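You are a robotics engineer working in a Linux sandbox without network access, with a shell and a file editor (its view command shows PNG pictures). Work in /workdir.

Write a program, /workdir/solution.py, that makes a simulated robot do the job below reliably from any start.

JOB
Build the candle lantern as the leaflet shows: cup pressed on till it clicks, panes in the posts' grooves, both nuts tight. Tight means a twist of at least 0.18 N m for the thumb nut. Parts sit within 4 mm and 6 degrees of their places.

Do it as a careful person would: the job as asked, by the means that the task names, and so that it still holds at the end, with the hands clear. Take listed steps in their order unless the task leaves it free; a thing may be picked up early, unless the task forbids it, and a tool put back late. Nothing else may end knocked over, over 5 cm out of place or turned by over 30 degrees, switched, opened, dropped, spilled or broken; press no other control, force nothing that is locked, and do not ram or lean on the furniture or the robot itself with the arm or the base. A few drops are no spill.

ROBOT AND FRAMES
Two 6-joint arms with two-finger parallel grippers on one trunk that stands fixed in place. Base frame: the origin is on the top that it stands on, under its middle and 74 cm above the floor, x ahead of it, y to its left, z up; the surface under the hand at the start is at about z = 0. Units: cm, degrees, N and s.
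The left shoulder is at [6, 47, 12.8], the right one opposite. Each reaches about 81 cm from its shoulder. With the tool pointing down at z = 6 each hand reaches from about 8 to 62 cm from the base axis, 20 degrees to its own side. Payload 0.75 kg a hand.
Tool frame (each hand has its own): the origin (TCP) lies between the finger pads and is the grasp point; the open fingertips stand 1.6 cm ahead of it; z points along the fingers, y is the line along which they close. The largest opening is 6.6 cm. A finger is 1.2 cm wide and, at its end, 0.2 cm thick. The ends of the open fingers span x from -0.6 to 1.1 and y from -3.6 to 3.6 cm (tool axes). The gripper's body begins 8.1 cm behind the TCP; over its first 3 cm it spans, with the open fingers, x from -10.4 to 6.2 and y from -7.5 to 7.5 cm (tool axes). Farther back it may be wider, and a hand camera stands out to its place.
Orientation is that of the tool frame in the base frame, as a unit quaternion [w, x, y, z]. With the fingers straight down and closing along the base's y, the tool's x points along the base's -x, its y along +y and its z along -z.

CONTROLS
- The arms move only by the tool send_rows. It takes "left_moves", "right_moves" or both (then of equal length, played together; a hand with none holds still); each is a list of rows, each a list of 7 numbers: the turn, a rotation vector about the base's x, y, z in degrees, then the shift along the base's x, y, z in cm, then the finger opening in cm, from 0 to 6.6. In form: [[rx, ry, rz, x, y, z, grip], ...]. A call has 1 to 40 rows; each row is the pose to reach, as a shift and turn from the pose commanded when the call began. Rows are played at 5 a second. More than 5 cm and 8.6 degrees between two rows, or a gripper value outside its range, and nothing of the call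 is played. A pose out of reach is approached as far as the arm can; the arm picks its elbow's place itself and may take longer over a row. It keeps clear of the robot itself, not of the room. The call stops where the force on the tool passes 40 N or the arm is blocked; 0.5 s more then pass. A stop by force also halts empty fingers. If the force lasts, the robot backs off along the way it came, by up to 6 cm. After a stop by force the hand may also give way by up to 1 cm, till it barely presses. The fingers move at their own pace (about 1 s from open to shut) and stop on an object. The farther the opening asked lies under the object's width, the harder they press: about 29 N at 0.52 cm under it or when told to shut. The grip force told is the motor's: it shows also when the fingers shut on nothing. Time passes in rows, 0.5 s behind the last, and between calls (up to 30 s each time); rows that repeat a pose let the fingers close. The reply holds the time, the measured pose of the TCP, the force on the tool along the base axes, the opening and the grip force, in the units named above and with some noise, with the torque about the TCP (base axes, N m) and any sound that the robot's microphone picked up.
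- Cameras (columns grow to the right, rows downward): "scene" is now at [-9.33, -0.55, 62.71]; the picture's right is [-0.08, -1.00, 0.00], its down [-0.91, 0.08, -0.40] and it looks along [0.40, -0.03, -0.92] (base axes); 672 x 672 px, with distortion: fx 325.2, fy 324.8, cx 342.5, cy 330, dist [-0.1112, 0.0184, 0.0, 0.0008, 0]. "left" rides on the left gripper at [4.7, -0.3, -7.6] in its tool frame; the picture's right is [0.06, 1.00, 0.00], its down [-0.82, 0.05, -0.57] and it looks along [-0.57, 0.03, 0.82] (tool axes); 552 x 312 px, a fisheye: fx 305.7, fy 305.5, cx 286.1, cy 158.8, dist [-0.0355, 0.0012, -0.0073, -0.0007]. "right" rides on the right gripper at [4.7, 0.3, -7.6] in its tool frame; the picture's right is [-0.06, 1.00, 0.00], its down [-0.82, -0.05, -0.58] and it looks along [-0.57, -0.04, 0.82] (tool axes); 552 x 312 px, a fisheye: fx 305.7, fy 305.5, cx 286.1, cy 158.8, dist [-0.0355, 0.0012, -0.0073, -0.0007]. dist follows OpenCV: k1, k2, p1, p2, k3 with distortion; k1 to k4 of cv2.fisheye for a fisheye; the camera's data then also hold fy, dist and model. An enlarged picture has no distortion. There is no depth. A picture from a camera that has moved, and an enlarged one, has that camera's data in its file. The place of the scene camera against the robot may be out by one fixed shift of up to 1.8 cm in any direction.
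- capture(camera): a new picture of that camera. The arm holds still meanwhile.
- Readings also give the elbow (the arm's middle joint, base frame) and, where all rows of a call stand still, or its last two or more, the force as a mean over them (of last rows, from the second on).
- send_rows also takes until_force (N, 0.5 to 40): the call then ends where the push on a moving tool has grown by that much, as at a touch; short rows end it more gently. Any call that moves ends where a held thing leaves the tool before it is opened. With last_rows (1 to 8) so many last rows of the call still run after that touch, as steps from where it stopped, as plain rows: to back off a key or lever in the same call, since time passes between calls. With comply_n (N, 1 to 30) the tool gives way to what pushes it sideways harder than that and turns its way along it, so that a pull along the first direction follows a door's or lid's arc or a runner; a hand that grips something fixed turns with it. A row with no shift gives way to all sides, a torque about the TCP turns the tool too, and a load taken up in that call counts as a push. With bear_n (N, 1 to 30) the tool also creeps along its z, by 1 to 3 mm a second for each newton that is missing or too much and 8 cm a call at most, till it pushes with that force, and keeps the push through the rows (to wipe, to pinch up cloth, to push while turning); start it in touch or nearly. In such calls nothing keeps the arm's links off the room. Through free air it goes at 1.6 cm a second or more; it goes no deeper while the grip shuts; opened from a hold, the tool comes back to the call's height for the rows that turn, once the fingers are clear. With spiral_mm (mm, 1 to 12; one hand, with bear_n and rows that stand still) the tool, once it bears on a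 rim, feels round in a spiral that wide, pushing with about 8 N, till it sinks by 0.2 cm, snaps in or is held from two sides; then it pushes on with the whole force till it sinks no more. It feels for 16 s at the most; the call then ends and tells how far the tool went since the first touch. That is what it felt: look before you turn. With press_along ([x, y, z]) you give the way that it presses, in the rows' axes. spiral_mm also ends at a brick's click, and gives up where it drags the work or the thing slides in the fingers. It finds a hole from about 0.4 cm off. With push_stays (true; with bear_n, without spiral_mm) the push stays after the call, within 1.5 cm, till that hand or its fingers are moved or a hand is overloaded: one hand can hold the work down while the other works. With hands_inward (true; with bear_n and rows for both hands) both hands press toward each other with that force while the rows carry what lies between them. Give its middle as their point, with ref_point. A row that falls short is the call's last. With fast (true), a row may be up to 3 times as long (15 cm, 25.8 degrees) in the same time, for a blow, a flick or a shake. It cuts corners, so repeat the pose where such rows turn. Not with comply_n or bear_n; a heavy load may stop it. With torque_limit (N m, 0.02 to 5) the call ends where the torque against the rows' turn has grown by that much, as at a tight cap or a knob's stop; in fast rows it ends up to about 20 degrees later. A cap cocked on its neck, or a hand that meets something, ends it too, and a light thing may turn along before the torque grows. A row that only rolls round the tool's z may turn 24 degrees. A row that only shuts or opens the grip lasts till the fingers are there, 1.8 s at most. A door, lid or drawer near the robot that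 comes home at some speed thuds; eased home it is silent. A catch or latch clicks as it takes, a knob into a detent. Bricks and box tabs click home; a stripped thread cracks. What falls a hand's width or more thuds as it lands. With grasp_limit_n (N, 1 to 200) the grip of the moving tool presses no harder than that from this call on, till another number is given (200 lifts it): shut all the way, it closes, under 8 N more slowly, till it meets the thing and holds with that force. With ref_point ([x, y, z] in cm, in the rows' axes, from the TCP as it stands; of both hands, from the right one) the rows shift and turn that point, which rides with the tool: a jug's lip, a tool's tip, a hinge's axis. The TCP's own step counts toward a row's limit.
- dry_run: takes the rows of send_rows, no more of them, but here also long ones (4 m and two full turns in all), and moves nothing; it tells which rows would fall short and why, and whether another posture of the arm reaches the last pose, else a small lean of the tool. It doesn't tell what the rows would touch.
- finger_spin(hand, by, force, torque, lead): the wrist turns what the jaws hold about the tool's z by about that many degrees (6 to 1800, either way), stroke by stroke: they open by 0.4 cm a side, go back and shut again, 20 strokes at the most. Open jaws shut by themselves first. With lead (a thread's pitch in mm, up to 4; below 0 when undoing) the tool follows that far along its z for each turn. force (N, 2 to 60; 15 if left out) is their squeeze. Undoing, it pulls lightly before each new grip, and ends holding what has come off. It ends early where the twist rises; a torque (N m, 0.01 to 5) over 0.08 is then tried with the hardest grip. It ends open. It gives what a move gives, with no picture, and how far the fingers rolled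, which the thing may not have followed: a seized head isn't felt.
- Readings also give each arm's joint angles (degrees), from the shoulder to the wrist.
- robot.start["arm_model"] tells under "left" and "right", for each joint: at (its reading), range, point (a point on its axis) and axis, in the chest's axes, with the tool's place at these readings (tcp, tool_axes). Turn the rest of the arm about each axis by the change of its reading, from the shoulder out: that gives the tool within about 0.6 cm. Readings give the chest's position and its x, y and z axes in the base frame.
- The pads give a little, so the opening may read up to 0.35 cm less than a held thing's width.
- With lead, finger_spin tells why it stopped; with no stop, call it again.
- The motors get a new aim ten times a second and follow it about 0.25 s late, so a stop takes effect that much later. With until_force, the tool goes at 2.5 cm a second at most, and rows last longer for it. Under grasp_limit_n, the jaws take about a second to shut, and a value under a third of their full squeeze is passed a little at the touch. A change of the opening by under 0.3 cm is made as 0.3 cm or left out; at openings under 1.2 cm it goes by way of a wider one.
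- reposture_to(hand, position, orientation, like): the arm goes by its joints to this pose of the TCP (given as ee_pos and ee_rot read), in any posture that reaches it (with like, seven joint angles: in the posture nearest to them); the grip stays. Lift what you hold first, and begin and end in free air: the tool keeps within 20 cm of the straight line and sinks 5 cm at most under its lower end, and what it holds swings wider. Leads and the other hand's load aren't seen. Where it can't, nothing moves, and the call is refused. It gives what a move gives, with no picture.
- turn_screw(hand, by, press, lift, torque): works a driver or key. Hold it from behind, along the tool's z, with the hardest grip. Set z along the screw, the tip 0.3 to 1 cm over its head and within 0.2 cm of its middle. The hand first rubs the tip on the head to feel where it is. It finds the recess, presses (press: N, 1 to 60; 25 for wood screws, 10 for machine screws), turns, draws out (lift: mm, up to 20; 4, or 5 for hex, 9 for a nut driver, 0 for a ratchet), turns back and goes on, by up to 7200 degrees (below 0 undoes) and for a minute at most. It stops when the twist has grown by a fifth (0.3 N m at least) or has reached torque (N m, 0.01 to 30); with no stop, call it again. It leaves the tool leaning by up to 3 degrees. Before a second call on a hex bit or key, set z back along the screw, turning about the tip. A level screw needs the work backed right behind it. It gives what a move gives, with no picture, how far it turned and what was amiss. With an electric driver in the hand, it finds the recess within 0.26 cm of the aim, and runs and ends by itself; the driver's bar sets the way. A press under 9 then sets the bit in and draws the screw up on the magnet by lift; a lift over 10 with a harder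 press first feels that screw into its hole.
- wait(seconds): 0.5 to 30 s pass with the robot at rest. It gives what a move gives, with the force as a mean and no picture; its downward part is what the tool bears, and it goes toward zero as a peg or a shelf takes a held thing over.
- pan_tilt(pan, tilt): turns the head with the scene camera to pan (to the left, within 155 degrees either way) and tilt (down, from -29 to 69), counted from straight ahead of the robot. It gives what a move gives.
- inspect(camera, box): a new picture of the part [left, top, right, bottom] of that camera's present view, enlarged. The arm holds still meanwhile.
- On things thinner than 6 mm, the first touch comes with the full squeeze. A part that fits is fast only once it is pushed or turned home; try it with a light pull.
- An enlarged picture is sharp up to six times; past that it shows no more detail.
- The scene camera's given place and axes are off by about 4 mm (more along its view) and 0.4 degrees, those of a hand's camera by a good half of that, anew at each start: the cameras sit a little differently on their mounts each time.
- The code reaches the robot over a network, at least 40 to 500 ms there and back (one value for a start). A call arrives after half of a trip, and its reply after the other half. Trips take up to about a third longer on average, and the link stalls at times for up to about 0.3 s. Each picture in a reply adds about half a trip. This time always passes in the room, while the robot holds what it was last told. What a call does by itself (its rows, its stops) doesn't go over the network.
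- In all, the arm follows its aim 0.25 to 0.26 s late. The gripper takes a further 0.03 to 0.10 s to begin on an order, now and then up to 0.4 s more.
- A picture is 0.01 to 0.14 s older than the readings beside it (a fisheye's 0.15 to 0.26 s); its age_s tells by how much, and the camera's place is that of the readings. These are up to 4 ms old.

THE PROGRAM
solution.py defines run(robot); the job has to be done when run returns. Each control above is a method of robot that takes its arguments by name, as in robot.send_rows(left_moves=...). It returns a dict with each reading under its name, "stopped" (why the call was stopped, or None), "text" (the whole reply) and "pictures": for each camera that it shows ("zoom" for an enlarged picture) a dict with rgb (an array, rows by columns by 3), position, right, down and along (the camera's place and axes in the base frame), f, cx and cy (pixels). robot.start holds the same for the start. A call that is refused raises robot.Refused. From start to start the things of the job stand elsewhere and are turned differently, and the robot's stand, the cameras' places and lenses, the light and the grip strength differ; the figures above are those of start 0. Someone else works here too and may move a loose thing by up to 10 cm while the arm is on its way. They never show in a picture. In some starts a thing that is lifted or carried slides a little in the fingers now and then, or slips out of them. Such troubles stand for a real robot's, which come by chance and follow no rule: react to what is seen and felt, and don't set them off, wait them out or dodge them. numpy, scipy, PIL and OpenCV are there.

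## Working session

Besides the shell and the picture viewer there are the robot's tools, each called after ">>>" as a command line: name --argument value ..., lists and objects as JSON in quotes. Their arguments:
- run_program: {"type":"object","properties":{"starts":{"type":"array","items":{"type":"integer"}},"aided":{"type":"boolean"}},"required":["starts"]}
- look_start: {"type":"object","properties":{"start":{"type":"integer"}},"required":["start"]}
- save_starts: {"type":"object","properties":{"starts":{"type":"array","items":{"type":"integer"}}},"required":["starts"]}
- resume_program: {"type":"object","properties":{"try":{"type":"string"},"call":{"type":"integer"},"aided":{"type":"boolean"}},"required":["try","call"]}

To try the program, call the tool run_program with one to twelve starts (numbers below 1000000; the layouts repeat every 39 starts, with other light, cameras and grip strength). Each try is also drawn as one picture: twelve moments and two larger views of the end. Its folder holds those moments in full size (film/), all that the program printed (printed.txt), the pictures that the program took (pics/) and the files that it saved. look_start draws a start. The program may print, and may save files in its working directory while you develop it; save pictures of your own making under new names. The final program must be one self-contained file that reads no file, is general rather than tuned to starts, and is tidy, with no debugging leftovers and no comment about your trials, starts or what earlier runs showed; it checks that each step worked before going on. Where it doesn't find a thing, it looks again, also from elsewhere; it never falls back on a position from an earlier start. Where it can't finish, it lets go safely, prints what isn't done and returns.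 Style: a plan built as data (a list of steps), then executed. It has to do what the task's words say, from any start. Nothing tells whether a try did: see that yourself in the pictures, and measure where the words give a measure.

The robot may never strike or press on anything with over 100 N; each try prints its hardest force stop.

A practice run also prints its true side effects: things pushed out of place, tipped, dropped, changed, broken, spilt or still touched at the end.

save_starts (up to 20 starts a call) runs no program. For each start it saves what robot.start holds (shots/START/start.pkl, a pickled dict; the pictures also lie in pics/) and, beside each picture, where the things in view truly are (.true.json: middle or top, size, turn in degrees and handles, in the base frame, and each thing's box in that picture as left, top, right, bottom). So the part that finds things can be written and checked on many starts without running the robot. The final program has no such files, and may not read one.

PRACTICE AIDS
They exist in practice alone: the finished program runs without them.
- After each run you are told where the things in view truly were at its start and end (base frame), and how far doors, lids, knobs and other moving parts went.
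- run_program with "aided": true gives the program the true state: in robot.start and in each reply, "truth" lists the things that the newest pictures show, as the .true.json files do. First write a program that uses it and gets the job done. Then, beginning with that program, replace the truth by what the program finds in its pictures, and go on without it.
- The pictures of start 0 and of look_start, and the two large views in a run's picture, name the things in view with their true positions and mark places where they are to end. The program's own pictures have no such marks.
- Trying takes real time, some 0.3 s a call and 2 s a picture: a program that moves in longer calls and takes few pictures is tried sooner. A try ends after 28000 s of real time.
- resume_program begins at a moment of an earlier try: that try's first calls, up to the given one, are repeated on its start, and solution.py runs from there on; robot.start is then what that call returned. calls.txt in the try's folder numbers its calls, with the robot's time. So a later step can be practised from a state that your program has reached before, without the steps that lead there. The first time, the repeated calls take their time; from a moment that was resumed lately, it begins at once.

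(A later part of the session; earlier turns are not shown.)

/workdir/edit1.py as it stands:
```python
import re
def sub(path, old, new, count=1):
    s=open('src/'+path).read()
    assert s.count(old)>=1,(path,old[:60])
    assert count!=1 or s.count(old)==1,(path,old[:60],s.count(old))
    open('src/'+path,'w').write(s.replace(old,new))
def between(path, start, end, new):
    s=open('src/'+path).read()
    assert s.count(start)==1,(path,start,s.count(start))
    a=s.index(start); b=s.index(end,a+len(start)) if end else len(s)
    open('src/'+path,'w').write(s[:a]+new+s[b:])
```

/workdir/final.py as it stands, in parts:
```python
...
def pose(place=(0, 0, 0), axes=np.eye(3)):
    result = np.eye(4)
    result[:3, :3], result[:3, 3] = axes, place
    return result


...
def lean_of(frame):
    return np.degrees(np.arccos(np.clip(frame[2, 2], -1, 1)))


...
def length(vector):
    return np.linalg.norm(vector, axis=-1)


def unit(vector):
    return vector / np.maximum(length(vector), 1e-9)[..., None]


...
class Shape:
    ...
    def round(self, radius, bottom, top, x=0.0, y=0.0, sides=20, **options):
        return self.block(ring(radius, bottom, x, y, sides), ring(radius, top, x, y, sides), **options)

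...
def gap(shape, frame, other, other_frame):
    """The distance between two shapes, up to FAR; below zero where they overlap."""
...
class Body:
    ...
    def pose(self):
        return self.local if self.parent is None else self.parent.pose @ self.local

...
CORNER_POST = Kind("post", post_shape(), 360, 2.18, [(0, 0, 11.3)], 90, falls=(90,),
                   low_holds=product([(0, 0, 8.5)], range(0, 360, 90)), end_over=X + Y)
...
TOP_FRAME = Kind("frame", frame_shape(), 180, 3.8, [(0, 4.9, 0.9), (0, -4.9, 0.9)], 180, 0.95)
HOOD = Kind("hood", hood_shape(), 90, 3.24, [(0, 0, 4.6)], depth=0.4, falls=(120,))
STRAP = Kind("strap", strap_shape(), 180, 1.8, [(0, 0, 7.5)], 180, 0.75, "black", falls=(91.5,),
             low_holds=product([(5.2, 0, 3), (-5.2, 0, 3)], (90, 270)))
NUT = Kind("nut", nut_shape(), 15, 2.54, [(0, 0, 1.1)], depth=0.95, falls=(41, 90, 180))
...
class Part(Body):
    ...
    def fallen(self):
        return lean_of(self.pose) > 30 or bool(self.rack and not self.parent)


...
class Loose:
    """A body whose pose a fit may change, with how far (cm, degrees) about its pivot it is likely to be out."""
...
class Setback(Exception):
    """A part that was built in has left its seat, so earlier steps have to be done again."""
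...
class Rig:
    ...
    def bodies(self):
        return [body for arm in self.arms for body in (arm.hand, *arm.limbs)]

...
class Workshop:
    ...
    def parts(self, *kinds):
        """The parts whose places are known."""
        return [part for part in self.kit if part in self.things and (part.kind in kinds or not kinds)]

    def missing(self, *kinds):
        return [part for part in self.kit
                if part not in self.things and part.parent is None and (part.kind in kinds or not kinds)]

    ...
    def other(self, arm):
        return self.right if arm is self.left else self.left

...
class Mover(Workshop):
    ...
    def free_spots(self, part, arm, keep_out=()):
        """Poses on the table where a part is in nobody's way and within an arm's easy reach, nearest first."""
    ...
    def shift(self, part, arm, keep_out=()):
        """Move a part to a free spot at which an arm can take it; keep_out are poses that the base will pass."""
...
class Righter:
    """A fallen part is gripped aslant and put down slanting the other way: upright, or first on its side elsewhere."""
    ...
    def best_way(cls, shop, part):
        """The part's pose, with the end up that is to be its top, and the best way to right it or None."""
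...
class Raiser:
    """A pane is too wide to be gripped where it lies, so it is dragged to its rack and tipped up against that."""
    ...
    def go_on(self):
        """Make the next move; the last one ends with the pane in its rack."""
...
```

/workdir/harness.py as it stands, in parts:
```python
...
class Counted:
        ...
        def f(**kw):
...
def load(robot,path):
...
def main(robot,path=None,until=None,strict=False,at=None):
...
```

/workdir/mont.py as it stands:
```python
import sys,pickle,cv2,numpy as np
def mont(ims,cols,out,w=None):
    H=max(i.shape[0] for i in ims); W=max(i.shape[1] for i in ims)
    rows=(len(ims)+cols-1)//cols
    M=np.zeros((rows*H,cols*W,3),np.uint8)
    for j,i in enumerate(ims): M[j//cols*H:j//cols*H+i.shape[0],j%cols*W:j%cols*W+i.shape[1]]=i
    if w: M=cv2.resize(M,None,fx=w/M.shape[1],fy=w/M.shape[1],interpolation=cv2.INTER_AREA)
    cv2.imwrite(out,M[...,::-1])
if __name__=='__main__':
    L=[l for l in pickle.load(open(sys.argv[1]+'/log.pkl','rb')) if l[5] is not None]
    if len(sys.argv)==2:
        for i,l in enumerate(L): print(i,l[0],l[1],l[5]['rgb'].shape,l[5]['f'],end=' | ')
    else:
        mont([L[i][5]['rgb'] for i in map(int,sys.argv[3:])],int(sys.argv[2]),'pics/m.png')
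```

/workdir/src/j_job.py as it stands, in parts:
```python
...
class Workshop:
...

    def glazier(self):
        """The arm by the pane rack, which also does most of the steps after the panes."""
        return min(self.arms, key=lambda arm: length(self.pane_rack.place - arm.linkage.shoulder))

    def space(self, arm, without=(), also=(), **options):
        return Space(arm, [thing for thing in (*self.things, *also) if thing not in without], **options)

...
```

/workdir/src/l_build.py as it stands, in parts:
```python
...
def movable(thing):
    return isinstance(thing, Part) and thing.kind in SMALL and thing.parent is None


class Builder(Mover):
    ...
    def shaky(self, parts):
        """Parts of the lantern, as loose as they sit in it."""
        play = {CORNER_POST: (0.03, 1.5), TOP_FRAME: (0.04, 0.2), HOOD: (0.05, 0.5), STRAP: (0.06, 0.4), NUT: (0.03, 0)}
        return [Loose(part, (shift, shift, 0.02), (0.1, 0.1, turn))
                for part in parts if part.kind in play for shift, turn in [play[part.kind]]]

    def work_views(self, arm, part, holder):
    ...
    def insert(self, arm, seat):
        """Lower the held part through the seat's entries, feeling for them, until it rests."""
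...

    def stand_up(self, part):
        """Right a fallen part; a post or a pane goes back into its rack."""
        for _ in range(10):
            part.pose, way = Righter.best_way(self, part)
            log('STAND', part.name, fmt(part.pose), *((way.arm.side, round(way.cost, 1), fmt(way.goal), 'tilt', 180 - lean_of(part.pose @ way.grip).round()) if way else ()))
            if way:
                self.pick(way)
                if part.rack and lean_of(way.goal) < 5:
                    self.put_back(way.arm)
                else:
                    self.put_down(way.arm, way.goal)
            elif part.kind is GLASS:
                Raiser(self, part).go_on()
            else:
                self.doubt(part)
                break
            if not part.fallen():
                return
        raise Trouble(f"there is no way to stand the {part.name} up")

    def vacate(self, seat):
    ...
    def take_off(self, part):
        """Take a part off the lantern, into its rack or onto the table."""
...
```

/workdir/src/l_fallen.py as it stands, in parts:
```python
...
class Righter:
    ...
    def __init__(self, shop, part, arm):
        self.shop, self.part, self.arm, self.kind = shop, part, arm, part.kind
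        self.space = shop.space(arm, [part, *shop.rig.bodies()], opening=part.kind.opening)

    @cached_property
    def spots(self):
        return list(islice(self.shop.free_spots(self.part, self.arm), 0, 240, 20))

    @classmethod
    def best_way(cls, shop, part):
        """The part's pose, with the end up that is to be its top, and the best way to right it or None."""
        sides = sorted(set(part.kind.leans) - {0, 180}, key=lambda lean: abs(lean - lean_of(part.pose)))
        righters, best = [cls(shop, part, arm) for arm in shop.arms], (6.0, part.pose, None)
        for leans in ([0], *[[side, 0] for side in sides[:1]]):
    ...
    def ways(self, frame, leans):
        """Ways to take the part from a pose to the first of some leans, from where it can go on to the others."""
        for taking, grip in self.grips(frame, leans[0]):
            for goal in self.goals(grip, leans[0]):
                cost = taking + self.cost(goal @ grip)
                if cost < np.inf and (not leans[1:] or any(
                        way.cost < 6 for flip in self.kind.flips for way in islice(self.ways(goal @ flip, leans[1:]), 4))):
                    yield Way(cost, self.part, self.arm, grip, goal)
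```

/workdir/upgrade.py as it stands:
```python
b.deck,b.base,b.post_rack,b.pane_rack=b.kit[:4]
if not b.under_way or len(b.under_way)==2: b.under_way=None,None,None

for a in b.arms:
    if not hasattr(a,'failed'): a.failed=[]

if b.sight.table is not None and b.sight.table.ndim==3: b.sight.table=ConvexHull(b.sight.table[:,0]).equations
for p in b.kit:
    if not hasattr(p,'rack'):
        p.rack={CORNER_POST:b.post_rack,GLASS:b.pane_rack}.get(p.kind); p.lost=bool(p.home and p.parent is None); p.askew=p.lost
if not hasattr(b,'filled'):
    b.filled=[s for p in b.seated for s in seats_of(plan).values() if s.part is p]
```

```bash
cd /workdir; grep -v "still " runs/077_start163/log.txt | cut -c1-260 | head -90
```

```text
[421 0s] ===== check the posts  cpu 1 rss 101 04:11
[426 647s] AUDIT base 0.78/269 cup 0.67/100 candle 0.79/50 post 0.73/264 post 0.75/222 post 0.77/213 post 0.15/173 pane 0.95/95
[428 652s] look r OK post 0.09/100 candle 0.63/16 cup 0.56/30 base 0.75/133 | hand [ 0.02 -0.01 -0.07 -0.12  0.02 -0.01] 0.4s
[428 652s] look r FAIL post 0.18/291 | hand [0. 0. 0. 0. 0. 0.] | post [0. 0. 0. 0. 0. 0.] 0.1s
[428 652s] look r FAIL post 0.23/224 | hand [0. 0. 0. 0. 0. 0.] | post [0. 0. 0. 0. 0. 0.] 0.1s
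[430 657s] look r OK post 0.08/68 candle 0.76/23 cup 0.52/41 base 0.71/128 | hand [ 0.03  0.    0.02  0.06 -0.03 -0.09] 0.4s
[430 657s] look r FAIL post 0.23/256 | hand [0. 0. 0. 0. 0. 0.] | post [0. 0. 0. 0. 0. 0.] 0.1s
[430 657s] look r FAIL post 0.26/205 | hand [0. 0. 0. 0. 0. 0.] | post [0. 0. 0. 0. 0. 0.] 0.1s
[432 663s] look r OK post 0.14/106 candle 0.69/26 cup 0.62/37 base 0.74/105 | hand [-0.05  0.01  0.   -0.08  0.01  0.06] 0.4s
[432 663s] look r FAIL post 0.19/280 | hand [0. 0. 0. 0. 0. 0.] | post [0. 0. 0. 0. 0. 0.] 0.1s
[432 663s] look r FAIL post 0.24/244 | hand [0. 0. 0. 0. 0. 0.] | post [0. 0. 0. 0. 0. 0.] 0.1s
[433 670s] PRINT SETBACK out of its seat: post 4
[433 670s] ===== press the cup on  cpu 5 rss 206 04:11
[433 670s] ===== put the candle in  cpu 5 rss 206 04:11
[433 670s] ===== make room round the base  cpu 5 rss 206 04:11
[433 670s] ===== put post 1 in  cpu 5 rss 206 04:11
[437 675s] look r OK post 0.61/90 candle 0.73/10 cup 0.57/19 base 0.67/141 | hand [-0.01 -0.05  0.03 -0.08 -0.01  0.  ] 0.4s
[437 675s] hunt post 0.25 0.49 242 [ 14.86 -15.26   8.18] 30.0
[437 675s] hunt post 0.68 0.45 339 [ 12.75 -12.29   3.35] 90.0
[437 675s] hunt post 0.37 0.44 229 [ 13.48 -13.67   4.55] 122.0
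[437 675s] hunt post 0.65 0.45 319 [ 12.82 -12.36   3.32] 92.0
[437 675s] hunt post 0.63 0.45 193 [ 12.99 -12.22   2.26] 78.0
[437 675s] hunt post 0.62 0.39 308 [ 13.56 -12.88   1.96] 92.0
[437 675s] look r OK post 0.74/286 | hand [-0.01  0.   -0.   -0.    0.02 -0.01] | post [ 0.01 -0.   -0.02  0.15 -0.34 -0.  ] 0.1s
[439 681s] look r OK post 0.52/132 candle 0.63/22 cup 0.55/40 base 0.65/140 | hand [ 0.06  0.01 -0.01  0.04  0.03  0.02] 0.4s
[439 681s] hunt post 0.71 0.46 349 [ 12.79 -12.28   3.34] 90.0
[439 681s] hunt post 0.3 0.45 293 [ 12.92 -14.21   4.9 ] 132.0
[439 681s] hunt post 0.22 0.6 241 [ 13.85 -15.44   6.91] 33.0
[439 681s] hunt post 0.31 0.49 330 [ 12.74 -13.46   5.93] 123.0
[439 681s] hunt post 0.28 0.61 313 [ 12.86 -15.39   4.87] 120.0
[439 681s] hunt post 0.51 0.49 354 [ 12.87 -12.47   3.9 ] 105.0
[439 681s] hunt post 0.3 0.53 293 [ 13.46 -13.55   4.42] 121.0
[439 681s] look r OK post 0.70/368 | hand [-0.    0.   -0.   -0.    0.02 -0.  ] | post [-0.01 -0.01  0.   -0.37  0.55 -0.05] 0.1s
[442 691s] look r OK pane 0.78/60 base 0.82/132 | hand [ 0.    0.    0.01 -0.02  0.01  0.  ] | pane [-0.   -0.    0.01 -0.    0.    0.02] | base [-0.01 -0.01 -0.    0.   -0.   -0.02] 0.2s
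[444 693s] look r OK pane 0.89/72 base 0.84/137 | hand [-0.   -0.01  0.01 -0.04  0.02 -0.03] | pane [-0.   -0.    0.01  0.02 -0.   -0.02] | base [ 0.    0.01 -0.    0.   -0.    0.03] 0.2s
[453 713s] INHAND pane sunk 0.16 [-0.05  0.02  0.12 -0.1  -0.18 -0.2 ] 0.74
[456 715s] look r FAIL pane 0.79/188 pane r 0.37/256 pane 0.13/224 pane 0.54/250 | hand [0. 0. 0. 0. 0. 0.] | pane [0. 0. 0. 0. 0. 0.] | pane rack [0. 0. 0. 0. 0. 0.] 0.7s
[456 715s] look - FAIL pane r 0.37/256 pane 0.14/223 pane 0.44/248 pane 0.41/192 | hand  | pane rack [0. 0. 0. 0. 0. 0.] 0.5s
[456 715s] look r FAIL pane 0.79/188 pane r 0.37/256 pane 0.13/224 pane 0.54/250 | hand [0. 0. 0. 0. 0. 0.] | pane [0. 0. 0. 0. 0. 0.] | pane rack [0. 0. 0. 0. 0. 0.] 0.4s
[456 715s] look - FAIL pane r 0.37/256 pane 0.14/223 pane 0.44/248 pane 0.41/192 | hand  | pane rack [0. 0. 0. 0. 0. 0.] 0.3s
[456 715s] PRINT put post 1 in: the pane or the pane rack is not where it should be
[461 721s] INHAND pane sunk 0.10 [ 0.06 -0.01 -0.06  0.05  0.16  0.02] 0.79
[464 724s] look r FAIL pane 0.75/188 pane r 0.42/255 pane 0.16/225 pane 0.48/259 | hand [0. 0. 0. 0. 0. 0.] | pane [0. 0. 0. 0. 0. 0.] | pane rack [0. 0. 0. 0. 0. 0.] 0.7s
[464 724s] look - FAIL pane r 0.37/255 pane 0.14/227 pane 0.56/258 pane 0.46/187 | hand  | pane rack [0. 0. 0. 0. 0. 0.] 0.6s
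[464 724s] look r FAIL pane 0.75/188 pane r 0.42/255 pane 0.16/225 pane 0.48/259 | hand [0. 0. 0. 0. 0. 0.] | pane [0. 0. 0. 0. 0. 0.] | pane rack [0. 0. 0. 0. 0. 0.] 0.5s
[464 724s] look - FAIL pane r 0.37/255 pane 0.14/227 pane 0.56/258 pane 0.46/187 | hand  | pane rack [0. 0. 0. 0. 0. 0.] 0.3s
[464 724s] PRINT put post 1 in: the pane or the pane rack is not where it should be
[469 730s] INHAND pane sunk 0.13 [-0.03  0.    0.03 -0.01  0.05 -0.03] 0.75
[472 732s] look r FAIL pane 0.78/188 pane r 0.41/254 pane 0.24/221 pane 0.36/247 | hand [0. 0. 0. 0. 0. 0.] | pane [0. 0. 0. 0. 0. 0.] | pane rack [0. 0. 0. 0. 0. 0.] 0.7s
[472 732s] look - FAIL pane r 0.37/255 pane 0.13/222 pane 0.51/243 pane 0.46/191 | hand  | pane rack [0. 0. 0. 0. 0. 0.] 0.5s
[472 732s] look r FAIL pane 0.78/188 pane r 0.41/254 pane 0.24/221 pane 0.36/247 | hand [0. 0. 0. 0. 0. 0.] | pane [0. 0. 0. 0. 0. 0.] | pane rack [0. 0. 0. 0. 0. 0.] 0.4s
[472 732s] look - FAIL pane r 0.37/255 pane 0.13/222 pane 0.51/243 pane 0.46/191 | hand  | pane rack [0. 0. 0. 0. 0. 0.] 0.3s
[472 732s] PRINT put post 1 in: the pane or the pane rack is not where it should be
[476 737s] INHAND pane sunk 0.15 [ 0.   -0.    0.02  0.01  0.07 -0.02] 0.77
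[479 739s] look r FAIL pane 0.75/190 pane r 0.38/255 pane 0.14/225 pane 0.53/258 | hand [0. 0. 0. 0. 0. 0.] | pane [0. 0. 0. 0. 0. 0.] | pane rack [0. 0. 0. 0. 0. 0.] 0.7s
[479 739s] look - FAIL pane r 0.37/256 pane 0.14/225 pane 0.51/257 pane 0.42/188 | hand  | pane rack [0. 0. 0. 0. 0. 0.] 0.5s
[479 739s] look r FAIL pane 0.75/190 pane r 0.38/255 pane 0.14/225 pane 0.53/258 | hand [0. 0. 0. 0. 0. 0.] | pane [0. 0. 0. 0. 0. 0.] | pane rack [0. 0. 0. 0. 0. 0.] 0.4s
[479 739s] look - FAIL pane r 0.37/256 pane 0.14/225 pane 0.51/257 pane 0.42/188 | hand  | pane rack [0. 0. 0. 0. 0. 0.] 0.3s
[479 739s] PRINT put post 1 in: the pane or the pane rack is not where it should be
[483 744s] INHAND pane sunk 0.11 [ 0.08  0.01 -0.04 -0.06  0.07  0.03] 0.74
[486 746s] look r FAIL pane 0.77/187 pane r 0.38/256 pane 0.13/225 pane 0.57/250 | hand [0. 0. 0. 0. 0. 0.] | pane [0. 0. 0. 0. 0. 0.] | pane rack [0. 0. 0. 0. 0. 0.] 0.6s
[486 746s] look - FAIL pane r 0.38/259 pane 0.14/225 pane 0.50/249 pane 0.40/188 | hand  | pane rack [0. 0. 0. 0. 0. 0.] 0.5s
[486 746s] look r FAIL pane 0.77/187 pane r 0.38/256 pane 0.13/225 pane 0.57/250 | hand [0. 0. 0. 0. 0. 0.] | pane [0. 0. 0. 0. 0. 0.] | pane rack [0. 0. 0. 0. 0. 0.] 0.4s
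[486 746s] look - FAIL pane r 0.38/259 pane 0.14/225 pane 0.50/249 pane 0.40/188 | hand  | pane rack [0. 0. 0. 0. 0. 0.] 0.3s
[486 746s] PRINT put post 1 in: the pane or the pane rack is not where it should be
[490 751s] INHAND pane sunk 0.13 [-0.05 -0.01  0.02  0.05 -0.06  0.01] 0.74
[493 753s] look r FAIL pane 0.76/189 pane r 0.40/256 pane 0.15/222 pane 0.45/246 | hand [0. 0. 0. 0. 0. 0.] | pane [0. 0. 0. 0. 0. 0.] | pane rack [0. 0. 0. 0. 0. 0.] 0.6s
[493 753s] look - FAIL pane r 0.38/255 pane 0.14/224 pane 0.52/247 pane 0.43/189 | hand  | pane rack [0. 0. 0. 0. 0. 0.] 0.5s
[493 753s] look r FAIL pane 0.76/189 pane r 0.40/256 pane 0.15/222 pane 0.45/246 | hand [0. 0. 0. 0. 0. 0.] | pane [0. 0. 0. 0. 0. 0.] | pane rack [0. 0. 0. 0. 0. 0.] 0.4s
[493 753s] look - FAIL pane r 0.38/255 pane 0.14/224 pane 0.52/247 pane 0.43/189 | hand  | pane rack [0. 0. 0. 0. 0. 0.] 0.3s
[493 753s] PRINT put post 1 in: the pane or the pane rack is not where it should be
[497 758s] INHAND pane sunk 0.13 [ 0.    0.01 -0.01 -0.03  0.02 -0.  ] 0.78
[500 760s] look r FAIL pane 0.77/187 pane r 0.40/255 pane 0.13/224 pane 0.49/251 | hand [0. 0. 0. 0. 0. 0.] | pane [0. 0. 0. 0. 0. 0.] | pane rack [0. 0. 0. 0. 0. 0.] 0.6s
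[500 760s] look - FAIL pane r 0.37/255 pane 0.13/225 pane 0.53/251 pane 0.47/190 | hand  | pane rack [0. 0. 0. 0. 0. 0.] 0.5s
[500 760s] look r FAIL pane 0.77/187 pane r 0.40/255 pane 0.13/224 pane 0.49/251 | hand [0. 0. 0. 0. 0. 0.] | pane [0. 0. 0. 0. 0. 0.] | pane rack [0. 0. 0. 0. 0. 0.] 0.4s
[500 760s] look - FAIL pane r 0.37/255 pane 0.13/225 pane 0.53/251 pane 0.47/190 | hand  | pane rack [0. 0. 0. 0. 0. 0.] 0.3s
[500 760s] PRINT put post 1 in: the pane or the pane rack is not where it should be
[504 764s] INHAND pane sunk 0.19 [-0.03  0.    0.06 -0.01  0.03 -0.04] 0.75
[507 767s] look r FAIL pane 0.76/189 pane r 0.38/258 pane 0.13/224 pane 0.54/257 | hand [0. 0. 0. 0. 0. 0.] | pane [0. 0. 0. 0. 0. 0.] | pane rack [0. 0. 0. 0. 0. 0.] 0.6s
[507 767s] look - FAIL pane r 0.37/258 pane 0.14/224 pane 0.53/256 pane 0.41/186 | hand  | pane rack [0. 0. 0. 0. 0. 0.] 0.5s
[507 767s] look r FAIL pane 0.76/189 pane r 0.38/258 pane 0.13/224 pane 0.54/257 | hand [0. 0. 0. 0. 0. 0.] | pane [0. 0. 0. 0. 0. 0.] | pane rack [0. 0. 0. 0. 0. 0.] 0.4s
[507 767s] look - FAIL pane r 0.37/258 pane 0.14/224 pane 0.53/256 pane 0.41/186 | hand  | pane rack [0. 0. 0. 0. 0. 0.] 0.3s
[507 767s] PRINT put post 1 in: the pane or the pane rack is not where it should be
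[511 771s] INHAND pane sunk 0.15 [-0.01 -0.   -0.04  0.02 -0.08 -0.01] 0.74
[514 774s] look r FAIL pane 0.80/187 pane r 0.42/254 pane 0.26/222 pane 0.28/242 | hand [0. 0. 0. 0. 0. 0.] | pane [0. 0. 0. 0. 0. 0.] | pane rack [0. 0. 0. 0. 0. 0.] 0.6s
[514 774s] look - FAIL pane r 0.37/254 pane 0.14/223 pane 0.47/240 pane 0.47/192 | hand  | pane rack [0. 0. 0. 0. 0. 0.] 0.5s
[514 774s] look r FAIL pane 0.80/187 pane r 0.42/254 pane 0.26/222 pane 0.28/242 | hand [0. 0. 0. 0. 0. 0.] | pane [0. 0. 0. 0. 0. 0.] | pane rack [0. 0. 0. 0. 0. 0.] 0.4s
[514 774s] look - FAIL pane r 0.37/254 pane 0.14/223 pane 0.47/240 pane 0.47/192 | hand  | pane rack [0. 0. 0. 0. 0. 0.] 0.3s
[514 774s] PRINT put post 1 in: the pane or the pane rack is not where it should be
[518 778s] INHAND pane sunk 0.06 [ 0.1  -0.01 -0.08  0.03  0.    0.03] 0.78
```

View /workdir/runs/077_start163/ov/0456.jpg

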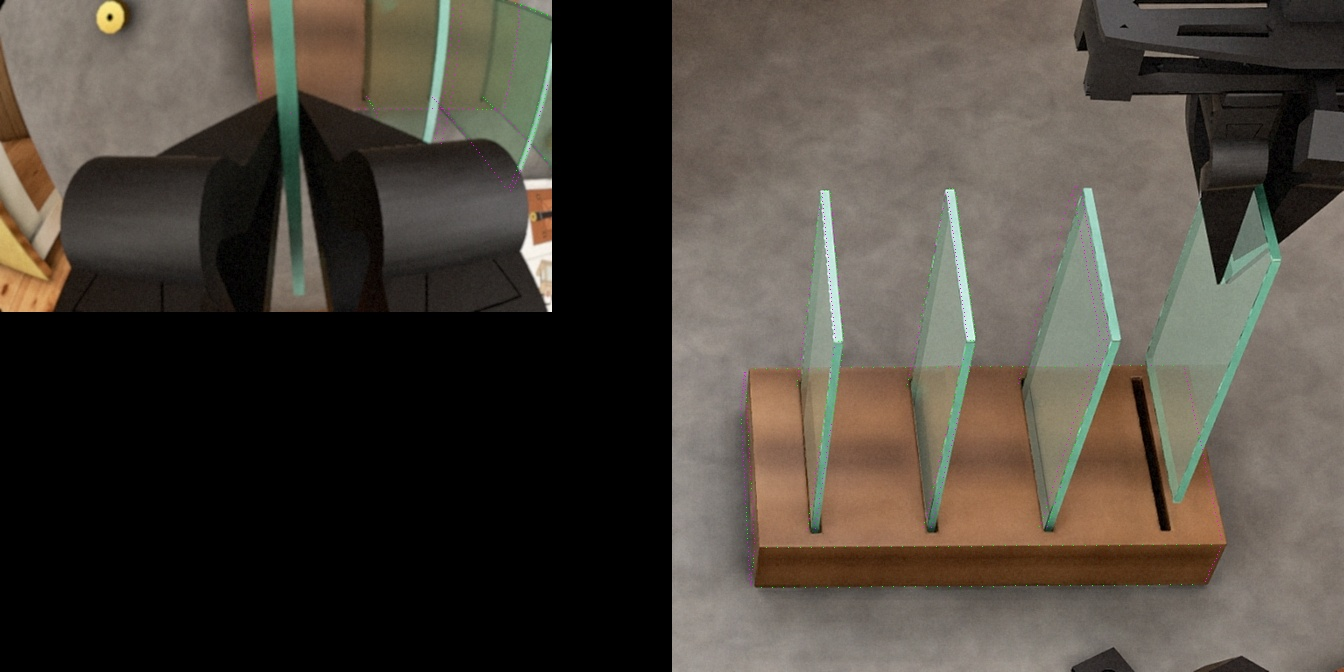

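```bash
cd /workdir; cat > e2.py <<'EOF'
from edit1 import *
sub('l_build.py','''        """Parts of the lantern, as loose as they sit in it."""
        play = {CORNER_POST: (0.03, 1.5), TOP_FRAME: (0.04, 0.2), HOOD: (0.05, 0.5), STRAP: (0.06, 0.4), NUT: (0.03, 0)}
        return [Loose(part, (shift, shift, 0.02), (0.1, 0.1, turn))
                for part in parts if part.kind in play for shift, turn in [play[part.kind]]]
''','''        """Parts of the lantern or in a rack, as loose as they sit there."""
        play = {CORNER_POST: (0.03, 1.5), TOP_FRAME: (0.04, 0.2), HOOD: (0.05, 0.5), STRAP: (0.06, 0.4), NUT: (0.03, 0)}
        leaning = [Loose(part, 0.02, (1.5, 0.1, 0.1), axes=part.pose[:3, :3]) for part in parts if part.parent is self.pane_rack]
        return leaning + [Loose(part, (shift, shift, 0.02), (0.1, 0.1, turn))
                          for part in parts if part.kind in play for shift, turn in [play[part.kind]]]
''')
sub('l_build.py','''        leaning = [Loose(part, 0.02, (1.5, 0.1, 0.1), axes=part.pose[:3, :3]) for part in parts if part.parent is self.pane_rack]
''','''        leaning = [Loose(part, 0.02, (1.5, 0.1, 0.1), axes=part.pose[:3, :3])
                   for part in parts if part.parent is self.pane_rack]
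''')
EOF
python3 e2.py; python3 build.py
```

```text
3082 lines; long: []
```

>>> resume_program --try "072_start163" --call 421 --aided true

```text
start 163: the program ran to its end; ended at 952 s after 151 calls; force stops 0; side effects: none; picture: runs/078_start163/film.png
truly, at the start (base frame, cm): lantern base middle [39.5, 10.0, 9.5], turned -90.0 degrees; beeswax candle middle [28.2, 3.4, 3.5], turned 130.0 degrees; corner post middle [47.5, 45.4, 8.5], turned -90.0 degrees; glass pane middle [45.5, -9.4, 7.0], turned 0.0 degrees; corner post middle [47.5, 39.8, 8.5], turned 0.0 degrees; glass pane middle [45.5, -14.4, 7.0], turned 0.0 degrees; corner post middle [47.5, 34.2, 8.5], turned -90.0 degrees; glass pane middle [45.5, -19.6, 7.0], turned 0.0 degrees; corner post middle [47.5, 28.6, 8.5], turned 180.0 degrees; glass pane middle [45.5, -24.4, 7.0], turned 0.0 degrees; top frame middle [31.4, 37.2, 0.8], turned 106.0 degrees; copper hood middle [31.4, -6.8, 2.8], turned 27.0 degrees; strap handle middle [24.5, -17.7, 3.8], turned -18.0 degrees; candle cup middle [24.5, 20.3, 1.7], turned -65.0 degrees; thumb nut middle [55.3, 5.6, 0.8], turned -42.0 degrees; thumb nut middle [41.9, -37.6, 0.8], turned 64.0 degrees
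truly, at the end (base frame, cm): lantern base middle [15.9, -6.0, 9.5], turned -136.0 degrees; beeswax candle middle [15.9, -6.1, 7.1], turned 86.0 degrees; corner post middle [12.6, -12.2, 3.3], turned 33.0 degrees; glass pane middle [45.5, -9.4, 7.0], turned 0.0 degrees; corner post middle [16.0, 0.8, 8.7], turned -138.0 degrees; glass pane middle [45.5, -14.4, 7.0], turned 0.0 degrees; corner post middle [15.8, -12.8, 8.7], turned 44.0 degrees; glass pane middle [45.5, -19.6, 7.0], turned 0.0 degrees; corner post middle [22.6, -6.1, 8.7], turned 135.0 degrees; glass pane middle [45.5, -24.4, 7.0], turned 0.0 degrees; top frame middle [31.4, 37.2, 0.8], turned 106.0 degrees; copper hood middle [31.8, -33.8, 2.8], turned -63.0 degrees; strap handle middle [27.7, -25.9, 3.8], turned 28.0 degrees; candle cup middle [15.9, -6.0, 3.9], turned -80.0 degrees; thumb nut middle [55.3, 5.6, 0.8], turned -42.0 degrees; thumb nut middle [41.9, -37.6, 0.8], turned 64.0 degrees
SETBACK out of its seat: post 4
put post 1 in: there is no way to stand the post up
put post 1 in: there is no way to stand the post up
put post 1 in: there is no way to stand the post up
put post 1 in: there is no way to stand the post up
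put post 1 in: there is no way to stand the post up
put post 1 in: there is no way to stand the post up
put post 1 in: there is no way to stand the post up
put post 1 in: there is no way to stand the post up
put post 1 in: there is no way to stand the post up
put post 1 in: there is no way to stand the post up
not done: put post 1 in
```

```bash
cd /workdir; grep -v "still \|hunt post" runs/078_start163/log.txt | cut -c1-220 | sed -n 18,60p; ls runs/078_start163/ov | tr '\n' ' '; python3 -c "
from PIL import Image
im=Image.open('runs/078_start163/film.png'); print(im.size)"
```

```text
[437 675s] look r OK post 0.80/288 | hand [-0.01 -0.   -0.01 -0.01  0.02 -0.  ] | post [ 0.   -0.01 -0.02 -0.17  0.23 -0.02] 0.1s
[439 681s] look r OK post 0.56/131 candle 0.67/22 cup 0.50/41 base 0.65/143 | hand [ 0.05  0.02 -0.    0.05 -0.01  0.01] 0.4s
[439 681s] look r OK post 0.81/331 | hand [-0.01  0.   -0.01  0.01  0.01  0.01] | post [-0.   -0.   -0.02 -0.19  0.29  0.  ] 0.1s
[442 691s] look r OK pane 0.76/58 base 0.82/128 | hand [ 0.   -0.    0.01 -0.02  0.05 -0.  ] | pane [-0.   -0.    0.01 -0.03  0.01 -0.11] | base [-0.    0.02 -0.    0.   -0.    0.04] 0.2s
[445 694s] look r OK pane 0.89/72 base 0.84/134 | hand [-0.    0.   -0.   -0.02 -0.03 -0.02] | pane [-0.   -0.    0.01  0.08 -0.06  0.06] | base [ 0.   -0.    0.    0.    0.    0.02] 0.2s
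[454 714s] INHAND pane sunk 0.08 [-0.04  0.02  0.12 -0.09 -0.08 -0.2 ] 0.73
[457 716s] look r OK pane 0.78/186 pane r 0.66/257 pane 0.82/219 pane 0.79/256 | hand [-0.06  0.01 -0.   -0.09  0.02  0.09] | pane [-0.05 -0.    0.07  0.05 -0.01 -0.05] | pane rack [-0.02  0.01  0.   -0.   -0.    0.01] 0
[461 720s] look r OK pane 0.78/184 pane r 0.66/255 pane 0.80/211 pane 0.75/214 | hand [ 0.02  0.02 -0.01 -0.05 -0.03  0.02] | pane [ 0.02 -0.    0.01  0.03 -0.07 -0.03] | pane rack [ 0.02  0.01  0.    0.   -0.    0.02] 0
[464 725s] entry 2.23 -0.08546028843136533 [-0.1   0.    1.69 -0.09  0.03  0.04]
[466 725s] swung 0.07 0.75 [ 0.06  0.02  0.   -0.07  0.28 -0.03]
[474 737s] seated 0.03571072929690866 [ 0.12  0.08  0.04  0.18 -0.74  0.14]
[476 741s] STAND post (9.31 -6.78 3.32 y32.6 l89.8)
[476 741s] PRINT put post 1 in: there is no way to stand the post up
[484 754s] AUDIT base 0.80/296 cup 0.67/121 candle 0.77/50 post 0.82/264 post 0.75/222 post 0.76/214
[488 760s] look r OK post 0.61/88 candle 0.58/10 cup 0.53/18 base 0.68/144 | hand [-0.   -0.05  0.05  0.02 -0.01 -0.09] 0.4s
[488 760s] look r OK post 0.83/287 | hand [-0.01  0.   -0.   -0.01  0.02  0.  ] | post [ 0.   -0.   -0.02 -0.11  0.16 -0.01] 0.1s
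[490 766s] look r OK post 0.55/132 candle 0.63/22 cup 0.49/42 base 0.69/140 | hand [0.04 0.02 0.01 0.06 0.04 0.02] 0.4s
[490 766s] look r OK post 0.82/329 | hand [-0.   -0.   -0.01  0.    0.   -0.  ] | post [ 0.   -0.   -0.01  0.   -0.    0.  ] 0.1s
[490 766s] STAND post (9.32 -6.77 3.33 y32.6 l89.8)
[490 766s] PRINT put post 1 in: there is no way to stand the post up
[493 774s] AUDIT base 0.80/296 cup 0.67/121 candle 0.77/50 post 0.83/264 post 0.75/222 post 0.76/214
[497 780s] look r OK post 0.55/90 candle 0.80/10 cup 0.63/18 base 0.66/145 | hand [-0.03 -0.04  0.03 -0.04  0.03 -0.04] 0.4s
[497 780s] look r OK post 0.78/333 | hand [-0.    0.   -0.   -0.    0.01 -0.  ] | post [-0.06 -0.03  0.01 -1.78  2.9  -0.02] 0.1s
[499 786s] look r OK post 0.57/127 candle 0.61/20 cup 0.49/40 base 0.67/143 | hand [ 0.06  0.01 -0.01  0.02 -0.02  0.03] 0.4s
[499 786s] look r OK post 0.81/343 | hand [-0.01 -0.   -0.01  0.    0.    0.  ] | post [-0.   -0.   -0.01 -0.1   0.28  0.05] 0.1s
[499 786s] STAND post (9.33 -6.76 3.34 y32.6 l89.9)
[499 786s] PRINT put post 1 in: there is no way to stand the post up
[502 794s] AUDIT base 0.79/296 cup 0.67/121 candle 0.77/50 post 0.82/264 post 0.76/222 post 0.77/214
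[506 800s] look r OK post 0.54/89 candle 0.75/10 cup 0.57/19 base 0.68/141 | hand [-0.04 -0.03  0.02 -0.03  0.04 -0.  ] 0.4s
[506 800s] look r OK post 0.69/335 | hand [-0.    0.   -0.   -0.01  0.01 -0.  ] | post [-0.    0.   -0.    0.04  0.11  0.02] 0.1s
[508 806s] look r OK post 0.56/130 candle 0.51/22 cup 0.56/40 base 0.69/142 | hand [ 0.04  0.03 -0.    0.06 -0.02  0.12] 0.4s
[508 806s] look r OK post 0.82/330 | hand [-0.01  0.   -0.01  0.    0.01  0.  ] | post [-0.   -0.   -0.02 -0.21  0.37  0.01] 0.1s
[508 806s] STAND post (9.31 -6.78 3.33 y32.6 l89.8)
[508 806s] PRINT put post 1 in: there is no way to stand the post up
[511 814s] AUDIT base 0.79/296 cup 0.67/121 candle 0.77/50 post 0.83/264 post 0.75/222 post 0.77/214
[515 820s] look r OK post 0.55/90 candle 0.66/9 cup 0.61/18 base 0.70/145 | hand [-0.03 -0.05  0.01 -0.06  0.   -0.04] 0.4s
[515 820s] look r OK post 0.83/288 | hand [-0.01  0.   -0.   -0.01  0.02  0.  ] | post [ 0.   -0.   -0.02 -0.17  0.22 -0.01] 0.1s
[517 826s] look r OK post 0.55/129 candle 0.75/20 cup 0.53/41 base 0.70/138 | hand [ 0.04  0.01 -0.01  0.01 -0.03 -0.02] 0.4s
[517 826s] look r OK post 0.81/339 | hand [-0.    0.   -0.01  0.   -0.    0.  ] | post [-0.   -0.   -0.01 -0.15  0.3   0.03] 0.1s
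[517 826s] STAND post (9.33 -6.76 3.35 y32.6 l89.9)
[517 826s] PRINT put post 1 in: there is no way to stand the post up
[520 834s] AUDIT base 0.79/296 cup 0.65/121 candle 0.77/50 post 0.83/264 post 0.76/222 post 0.76/214
[524 840s] look r OK post 0.51/90 candle 0.77/10 cup 0.59/19 base 0.67/145 | hand [-0.03 -0.01  0.02  0.04  0.06 -0.02] 0.4s
0428.jpg 0430.jpg 0432.jpg 0437.jpg 0439.jpg 0442.jpg 0445.jpg 0457.jpg 0461.jpg 0488.jpg 0490.jpg 0497.jpg 0499.jpg 0506.jpg 0508.jpg 0515.jpg 0517.jpg 0524.jpg 0526.jpg 0533.jpg 0537.jpg 0539.jpg 0546.jpg 0550.jpg 0552.jpg 0559.jpg 0561.jpg 0568.jpg 0570.jpg (1280, 1000)
```

View /workdir/runs/078_start163/ov/0439.jpg

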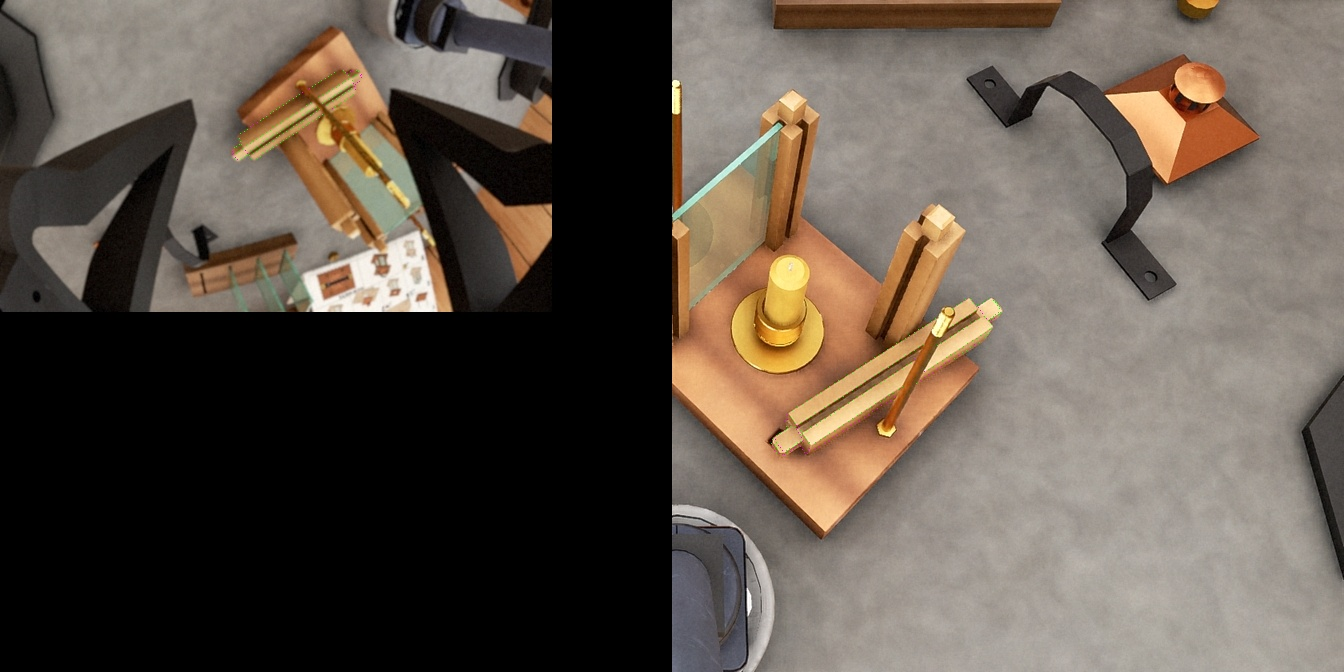

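```bash
cd /workdir; cat > t50.py <<'EOF'
import harness as H, builtins
from dev import *
P=builtins.print
b,plan,k=H.load(None,'078_start163/state_433.pkl')
post=b.missing(CORNER_POST)[0]
a,c=np.array([9.31,-6.78,3.32]),np.array([12.78,-12.28,3.33]); z=unit(c-a)
post.pose=pose(a,np.c_[np.cross(Z,z)*-1,Z*-1,z]); P(np.linalg.det(post.pose[:3,:3]))
post.pose=pose(a,np.c_[np.cross(Z,z),Z,z]); P(np.linalg.det(post.pose[:3,:3]))
b.things.append(post)
pane=[p for p in b.parts(GLASS) if p.parent is b.base][0]; b.things.remove(pane)
for p in b.parts(): 
    if p is not post: P(p.name, round(gap(post.shape,post.pose,p.shape,p.pose),2),end='; ')
t=time.time(); P(Righter.best_way(b,post)[1],time.time()-t)
for p in sorted([p for p in b.parts(CORNER_POST,CANDLE) if p is not post],key=lambda p:length(p.place-c)):
    b.things.remove(p); t=time.time(); f,w=Righter.best_way(b,post); P(p.name,w and (w.cost,w.arm.side,lean_of(w.goal),180-lean_of(f@w.grip)),time.time()-t)
EOF
python3 t50.py
```

```text
0.9999976354307064
0.9999976354307064
frame 3.0; base 0.03; post rack 3.0; pane rack 3.0; hood 3.0; strap 3.0; cup 2.21; candle 3.0; nut 3.0; nut 3.0; post 3.0; post 0.04; post 3.0; pane 3.0; pane 3.0; pane 3.0; None 1.2172996997833252
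post None 3.8864455223083496
candle None 3.767378330230713
post None 3.8068649768829346
post None 3.7564644813537598
```

```bash
cd /workdir; cat > e2.py <<'EOF'
from edit1 import *
sub('l_fallen.py','''        self.space = shop.space(arm, [part, *shop.rig.bodies()], opening=part.kind.opening)

    @cached_property
    def spots(self):
        return list(islice(self.shop.free_spots(self.part, self.arm), 0, 240, 20))
''','''        self.space = shop.space(arm, [part, *shop.rig.bodies()], opening=part.kind.opening)

    @cached_property
    def finisher(self):
        """Who goes on with a part that has been laid elsewhere: the arm by its rack, if it has one."""
        return Righter(self.shop, self.part, self.shop.arm_by(self.part.rack)) if self.part.rack else self

    @cached_property
    def spots(self):
        return list(islice(self.shop.free_spots(self.part, self.finisher.arm), 0, 240, 20))
''')
sub('l_fallen.py','''                if cost < np.inf and (not leans[1:] or any(
                        way.cost < 6 for flip in self.kind.flips for way in islice(self.ways(goal @ flip, leans[1:]), 4))):
''','''                if cost < np.inf and (not leans[1:] or any(way.cost < 6 for flip in self.kind.flips
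                                                           for way in islice(self.finisher.ways(goal @ flip, leans[1:]), 4))):
''')
sub('j_job.py','''    def glazier(self):
        """The arm by the pane rack, which also does most of the steps after the panes."""
        return min(self.arms, key=lambda arm: length(self.pane_rack.place - arm.linkage.shoulder))
''','''    def arm_by(self, thing):
        return min(self.arms, key=lambda arm: length(thing.place - arm.linkage.shoulder))

    def glazier(self):
        """The arm by the pane rack, which also does most of the steps after the panes."""
        return self.arm_by(self.pane_rack)
''')
EOF
python3 e2.py; python3 t50.py
```

```text
0.9999976354307064
0.9999976354307064
frame 3.0; base 0.03; post rack 3.0; pane rack 3.0; hood 3.0; strap 3.0; cup 2.21; candle 3.0; nut 3.0; nut 3.0; post 3.0; post 0.04; post 3.0; pane 3.0; pane 3.0; pane 3.0; None 1.158815622329712
post (np.float64(6.2164343058277565), 'right', np.float64(89.99978718876356), np.float64(0.0)) 1.3797061443328857
candle (np.float64(6.2164343058277565), 'right', np.float64(89.99978718876356), np.float64(0.0)) 1.3381452560424805
post (np.float64(6.2164343058277565), 'right', np.float64(89.99978718876356), np.float64(0.0)) 1.3071439266204834
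post (np.float64(6.2164343058277565), 'right', np.float64(89.99978718876356), np.float64(0.0)) 1.2446610927581787
```

```bash
cd /workdir; cat > e2.py <<'EOF'
from edit1 import *
sub('l_fallen.py','''                if cost < np.inf and (not leans[1:] or any(way.cost < 6 for flip in self.kind.flips
                                                           for way in islice(self.finisher.ways(goal @ flip, leans[1:]), 4))):
''','''                onward = (way for flip in self.kind.flips for way in islice(self.finisher.ways(goal @ flip, leans[1:]), 4))
                if cost < np.inf and (not leans[1:] or any(way.cost < 6 for way in onward)):
''')
sub('l_build.py','''                Raiser(self, part).go_on()
            else:
''','''                Raiser(self, part).go_on()
            elif neighbour := self.beside(part):
                built_in = neighbour.parent is self.base
                self.take_off(neighbour)
                if built_in:
                    raise Setback(f"a {neighbour.name} has had to make way")
            else:
''')
sub('l_build.py','''    def stand_up(self, part):
''','''    def beside(self, part):
        """The nearest of the standing parts close by a part that may be taken out of the way, or None."""
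        gaps = {other: gap(part.shape, part.pose, other.shape, other.pose) for other in self.parts() if not other.fallen()
                and (movable(other) or (other.kind is part.kind is CORNER_POST and other.parent is self.base))}
        return min((other for other in gaps if gaps[other] < 2.5), key=gaps.get, default=None)

    def stand_up(self, part):
''')
EOF
python3 e2.py; python3 build.py
```

```text
3101 lines; long: []
```

>>> resume_program --try "072_start163" --call 421 --aided true

```text
start 163: the program ran to its end; ended at 800 s after 83 calls; force stops 0; side effects: none; picture: runs/079_start163/film.png
truly, at the start (base frame, cm): lantern base middle [39.5, 10.0, 9.5], turned -90.0 degrees; beeswax candle middle [28.2, 3.4, 3.5], turned 130.0 degrees; corner post middle [47.5, 45.4, 8.5], turned -90.0 degrees; glass pane middle [45.5, -9.4, 7.0], turned 0.0 degrees; corner post middle [47.5, 39.8, 8.5], turned 0.0 degrees; glass pane middle [45.5, -14.4, 7.0], turned 0.0 degrees; corner post middle [47.5, 34.2, 8.5], turned -90.0 degrees; glass pane middle [45.5, -19.6, 7.0], turned 0.0 degrees; corner post middle [47.5, 28.6, 8.5], turned 180.0 degrees; glass pane middle [45.5, -24.4, 7.0], turned 0.0 degrees; top frame middle [31.4, 37.2, 0.8], turned 106.0 degrees; copper hood middle [31.4, -6.8, 2.8], turned 27.0 degrees; strap handle middle [24.5, -17.7, 3.8], turned -18.0 degrees; candle cup middle [24.5, 20.3, 1.7], turned -65.0 degrees; thumb nut middle [55.3, 5.6, 0.8], turned -42.0 degrees; thumb nut middle [41.9, -37.6, 0.8], turned 64.0 degrees
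truly, at the end (base frame, cm): lantern base middle [15.9, -6.0, 9.5], turned -136.0 degrees; beeswax candle middle [15.9, -6.1, 7.1], turned 86.0 degrees; corner post middle [12.6, -12.2, 3.3], turned 33.0 degrees; glass pane middle [45.5, -9.4, 7.0], turned 0.0 degrees; corner post middle [16.0, 0.8, 8.7], turned -134.0 degrees; glass pane middle [45.5, -14.4, 7.0], turned 0.0 degrees; corner post middle [15.8, -12.8, 8.7], turned 44.0 degrees; glass pane middle [45.5, -19.6, 7.0], turned 0.0 degrees; corner post middle [22.7, -6.1, 8.7], turned 131.0 degrees; glass pane middle [45.5, -24.3, 7.0], turned 0.0 degrees; top frame middle [31.4, 37.2, 0.8], turned 106.0 degrees; copper hood middle [31.8, -33.8, 2.8], turned -63.0 degrees; strap handle middle [27.7, -25.9, 3.8], turned 28.0 degrees; candle cup middle [15.9, -6.0, 3.9], turned -80.0 degrees; thumb nut middle [55.3, 5.6, 0.8], turned -42.0 degrees; thumb nut middle [41.9, -37.6, 0.8], turned 64.0 degrees
SETBACK out of its seat: post 4
put post 1 in: there is no way to take the post out
put post 1 in: there is no way to take the post out
put post 1 in: there is no way to take the post out
put post 1 in: there is no way to take the post out
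put post 1 in: there is no way to take the post out
put post 1 in: there is no way to take the post out
put post 1 in: there is no way to take the post out
put post 1 in: there is no way to take the post out
put post 1 in: there is no way to take the post out
put post 1 in: there is no way to take the post out
not done: put post 1 in
```

```bash
cd /workdir; cat > e2.py <<'EOF'
from edit1 import *
sub('l_build.py','''            elif neighbour := self.beside(part):
                built_in = neighbour.parent is self.base
                self.take_off(neighbour)
                if built_in:
                    raise Setback(f"a {neighbour.name} has had to make way")
''','''            elif neighbour := self.beside(part):
                self.shift(neighbour, self.glazier())
''')
between('l_build.py','    def beside(self, part):','    def stand_up(','''    def beside(self, part):
        """The nearest of the loose parts that stand close by a part, or None."""
        gaps = {other: gap(part.shape, part.pose, other.shape, other.pose)
                for other in self.parts() if movable(other) and not other.fallen()}
        return min((other for other in gaps if gaps[other] < 2.5), key=gaps.get, default=None)

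''')
EOF
python3 e2.py; python3 build.py; grep "=====" runs/063_start142/log.txt | tail -5
cat > solution.py <<'EOF'
import sys; sys.path.insert(0,'/workdir')
def run(robot):
    import harness as H
    H.cv2.setNumThreads(1)
    b=H.main(robot,path='063_start142/state_922.pkl',at='check the lantern')
EOF
python3 -c "
import harness as H
b,plan,k=H.load(None,'063_start142/state_922.pkl'); print([(s.name,s.swing) for s in b.filled], plan[k][0])
"
```

```text
3098 lines; long: []
[687 1217s] ===== set nut 2 on its rod  cpu 105 rss 221 20:39
[719 1271s] ===== run nut 1 down  cpu 111 rss 221 20:40
[768 1408s] ===== run nut 2 down  cpu 118 rss 221 20:44
[810 1545s] ===== tighten the nuts  cpu 127 rss 221 20:48
[922 1756s] ===== check the lantern  cpu 135 rss 221 20:54
[('cup', None), ('candle', None), ('post 3', None), ('post 4', None), ('post 2', None), ('post 1', None), ('pane 4', None), ('pane 1', None), ('pane 3', None), ('pane 2', None), ('top frame', None), ('hood', None), ('strap', None), ('nut 1', None), ('nut 2', None)] check the lantern
```

>>> resume_program --try "063_start142" --call 922 --aided true

```text
start 142: the program ran to its end; ended at 6775 s after 1356 calls; force stops 0; side effects: none; picture: runs/080_start142/film.png
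truly, at the start (base frame, cm): lantern base middle [34.0, 2.0, 9.5], turned -179.0 degrees; beeswax candle middle [15.5, -30.6, 3.5], turned -93.0 degrees; corner post middle [37.5, 35.4, 8.5], turned -90.0 degrees; glass pane middle [35.5, -19.4, 7.0], turned 0.0 degrees; corner post middle [37.5, 29.8, 8.5], turned 0.0 degrees; glass pane middle [35.5, -24.4, 7.0], turned 0.0 degrees; corner post middle [37.5, 24.2, 8.5], turned -90.0 degrees; glass pane middle [35.5, -29.6, 7.0], turned 0.0 degrees; corner post middle [37.5, 18.6, 8.5], turned 180.0 degrees; glass pane middle [35.5, -34.4, 7.0], turned 0.0 degrees; top frame middle [6.8, 21.0, 0.8], turned 137.0 degrees; copper hood middle [2.6, -29.9, 2.8], turned -44.0 degrees; strap handle middle [27.4, -45.4, 3.8], turned 127.0 degrees; candle cup middle [10.9, 1.9, 1.7], turned 97.0 degrees; thumb nut middle [42.7, -8.2, 0.8], turned -166.0 degrees; thumb nut middle [20.8, -22.4, 0.8], turned 127.0 degrees
truly, at the end (base frame, cm): lantern base middle [14.1, -4.5, 9.5], turned -147.0 degrees; beeswax candle middle [14.1, -4.6, 7.1], turned -103.0 degrees; corner post middle [20.8, -6.0, 8.7], turned 123.0 degrees; glass pane middle [10.1, -7.3, 8.7], turned 123.0 degrees; corner post middle [12.7, -11.2, 8.7], turned 33.0 degrees; glass pane middle [16.8, -8.6, 8.7], turned 33.0 degrees; corner post middle [7.5, -3.1, 8.7], turned -57.0 degrees; glass pane middle [11.4, -0.5, 8.7], turned 33.0 degrees; corner post middle [15.5, 2.1, 8.7], turned -147.0 degrees; glass pane middle [18.1, -1.9, 8.7], turned 124.0 degrees; top frame middle [14.2, -4.5, 16.1], turned 33.0 degrees; copper hood middle [14.4, -3.0, 19.6], turned -169.0 degrees; strap handle middle [14.3, -4.5, 20.7], turned -147.0 degrees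; candle cup middle [14.1, -4.5, 3.9], turned 121.0 degrees; thumb nut middle [21.3, 0.1, 17.9], turned 133.0 degrees; thumb nut middle [7.0, -9.2, 18.5], turned -95.0 degrees
SETBACK out of its seat: hood
put the hood in: the nut 2 does not come off
put the hood in: the nut 2 does not come off
put the hood in: the nut 2 does not come off
put the hood in: the nut 2 does not come off
put the hood in: the nut 2 does not come off
put the hood in: the nut 2 does not come off
put the hood in: the nut 2 does not come off
put the hood in: the nut 2 does not come off
put the hood in: the nut 2 does not come off
put the hood in: the nut 2 does not come off
not done: put the hood in
```

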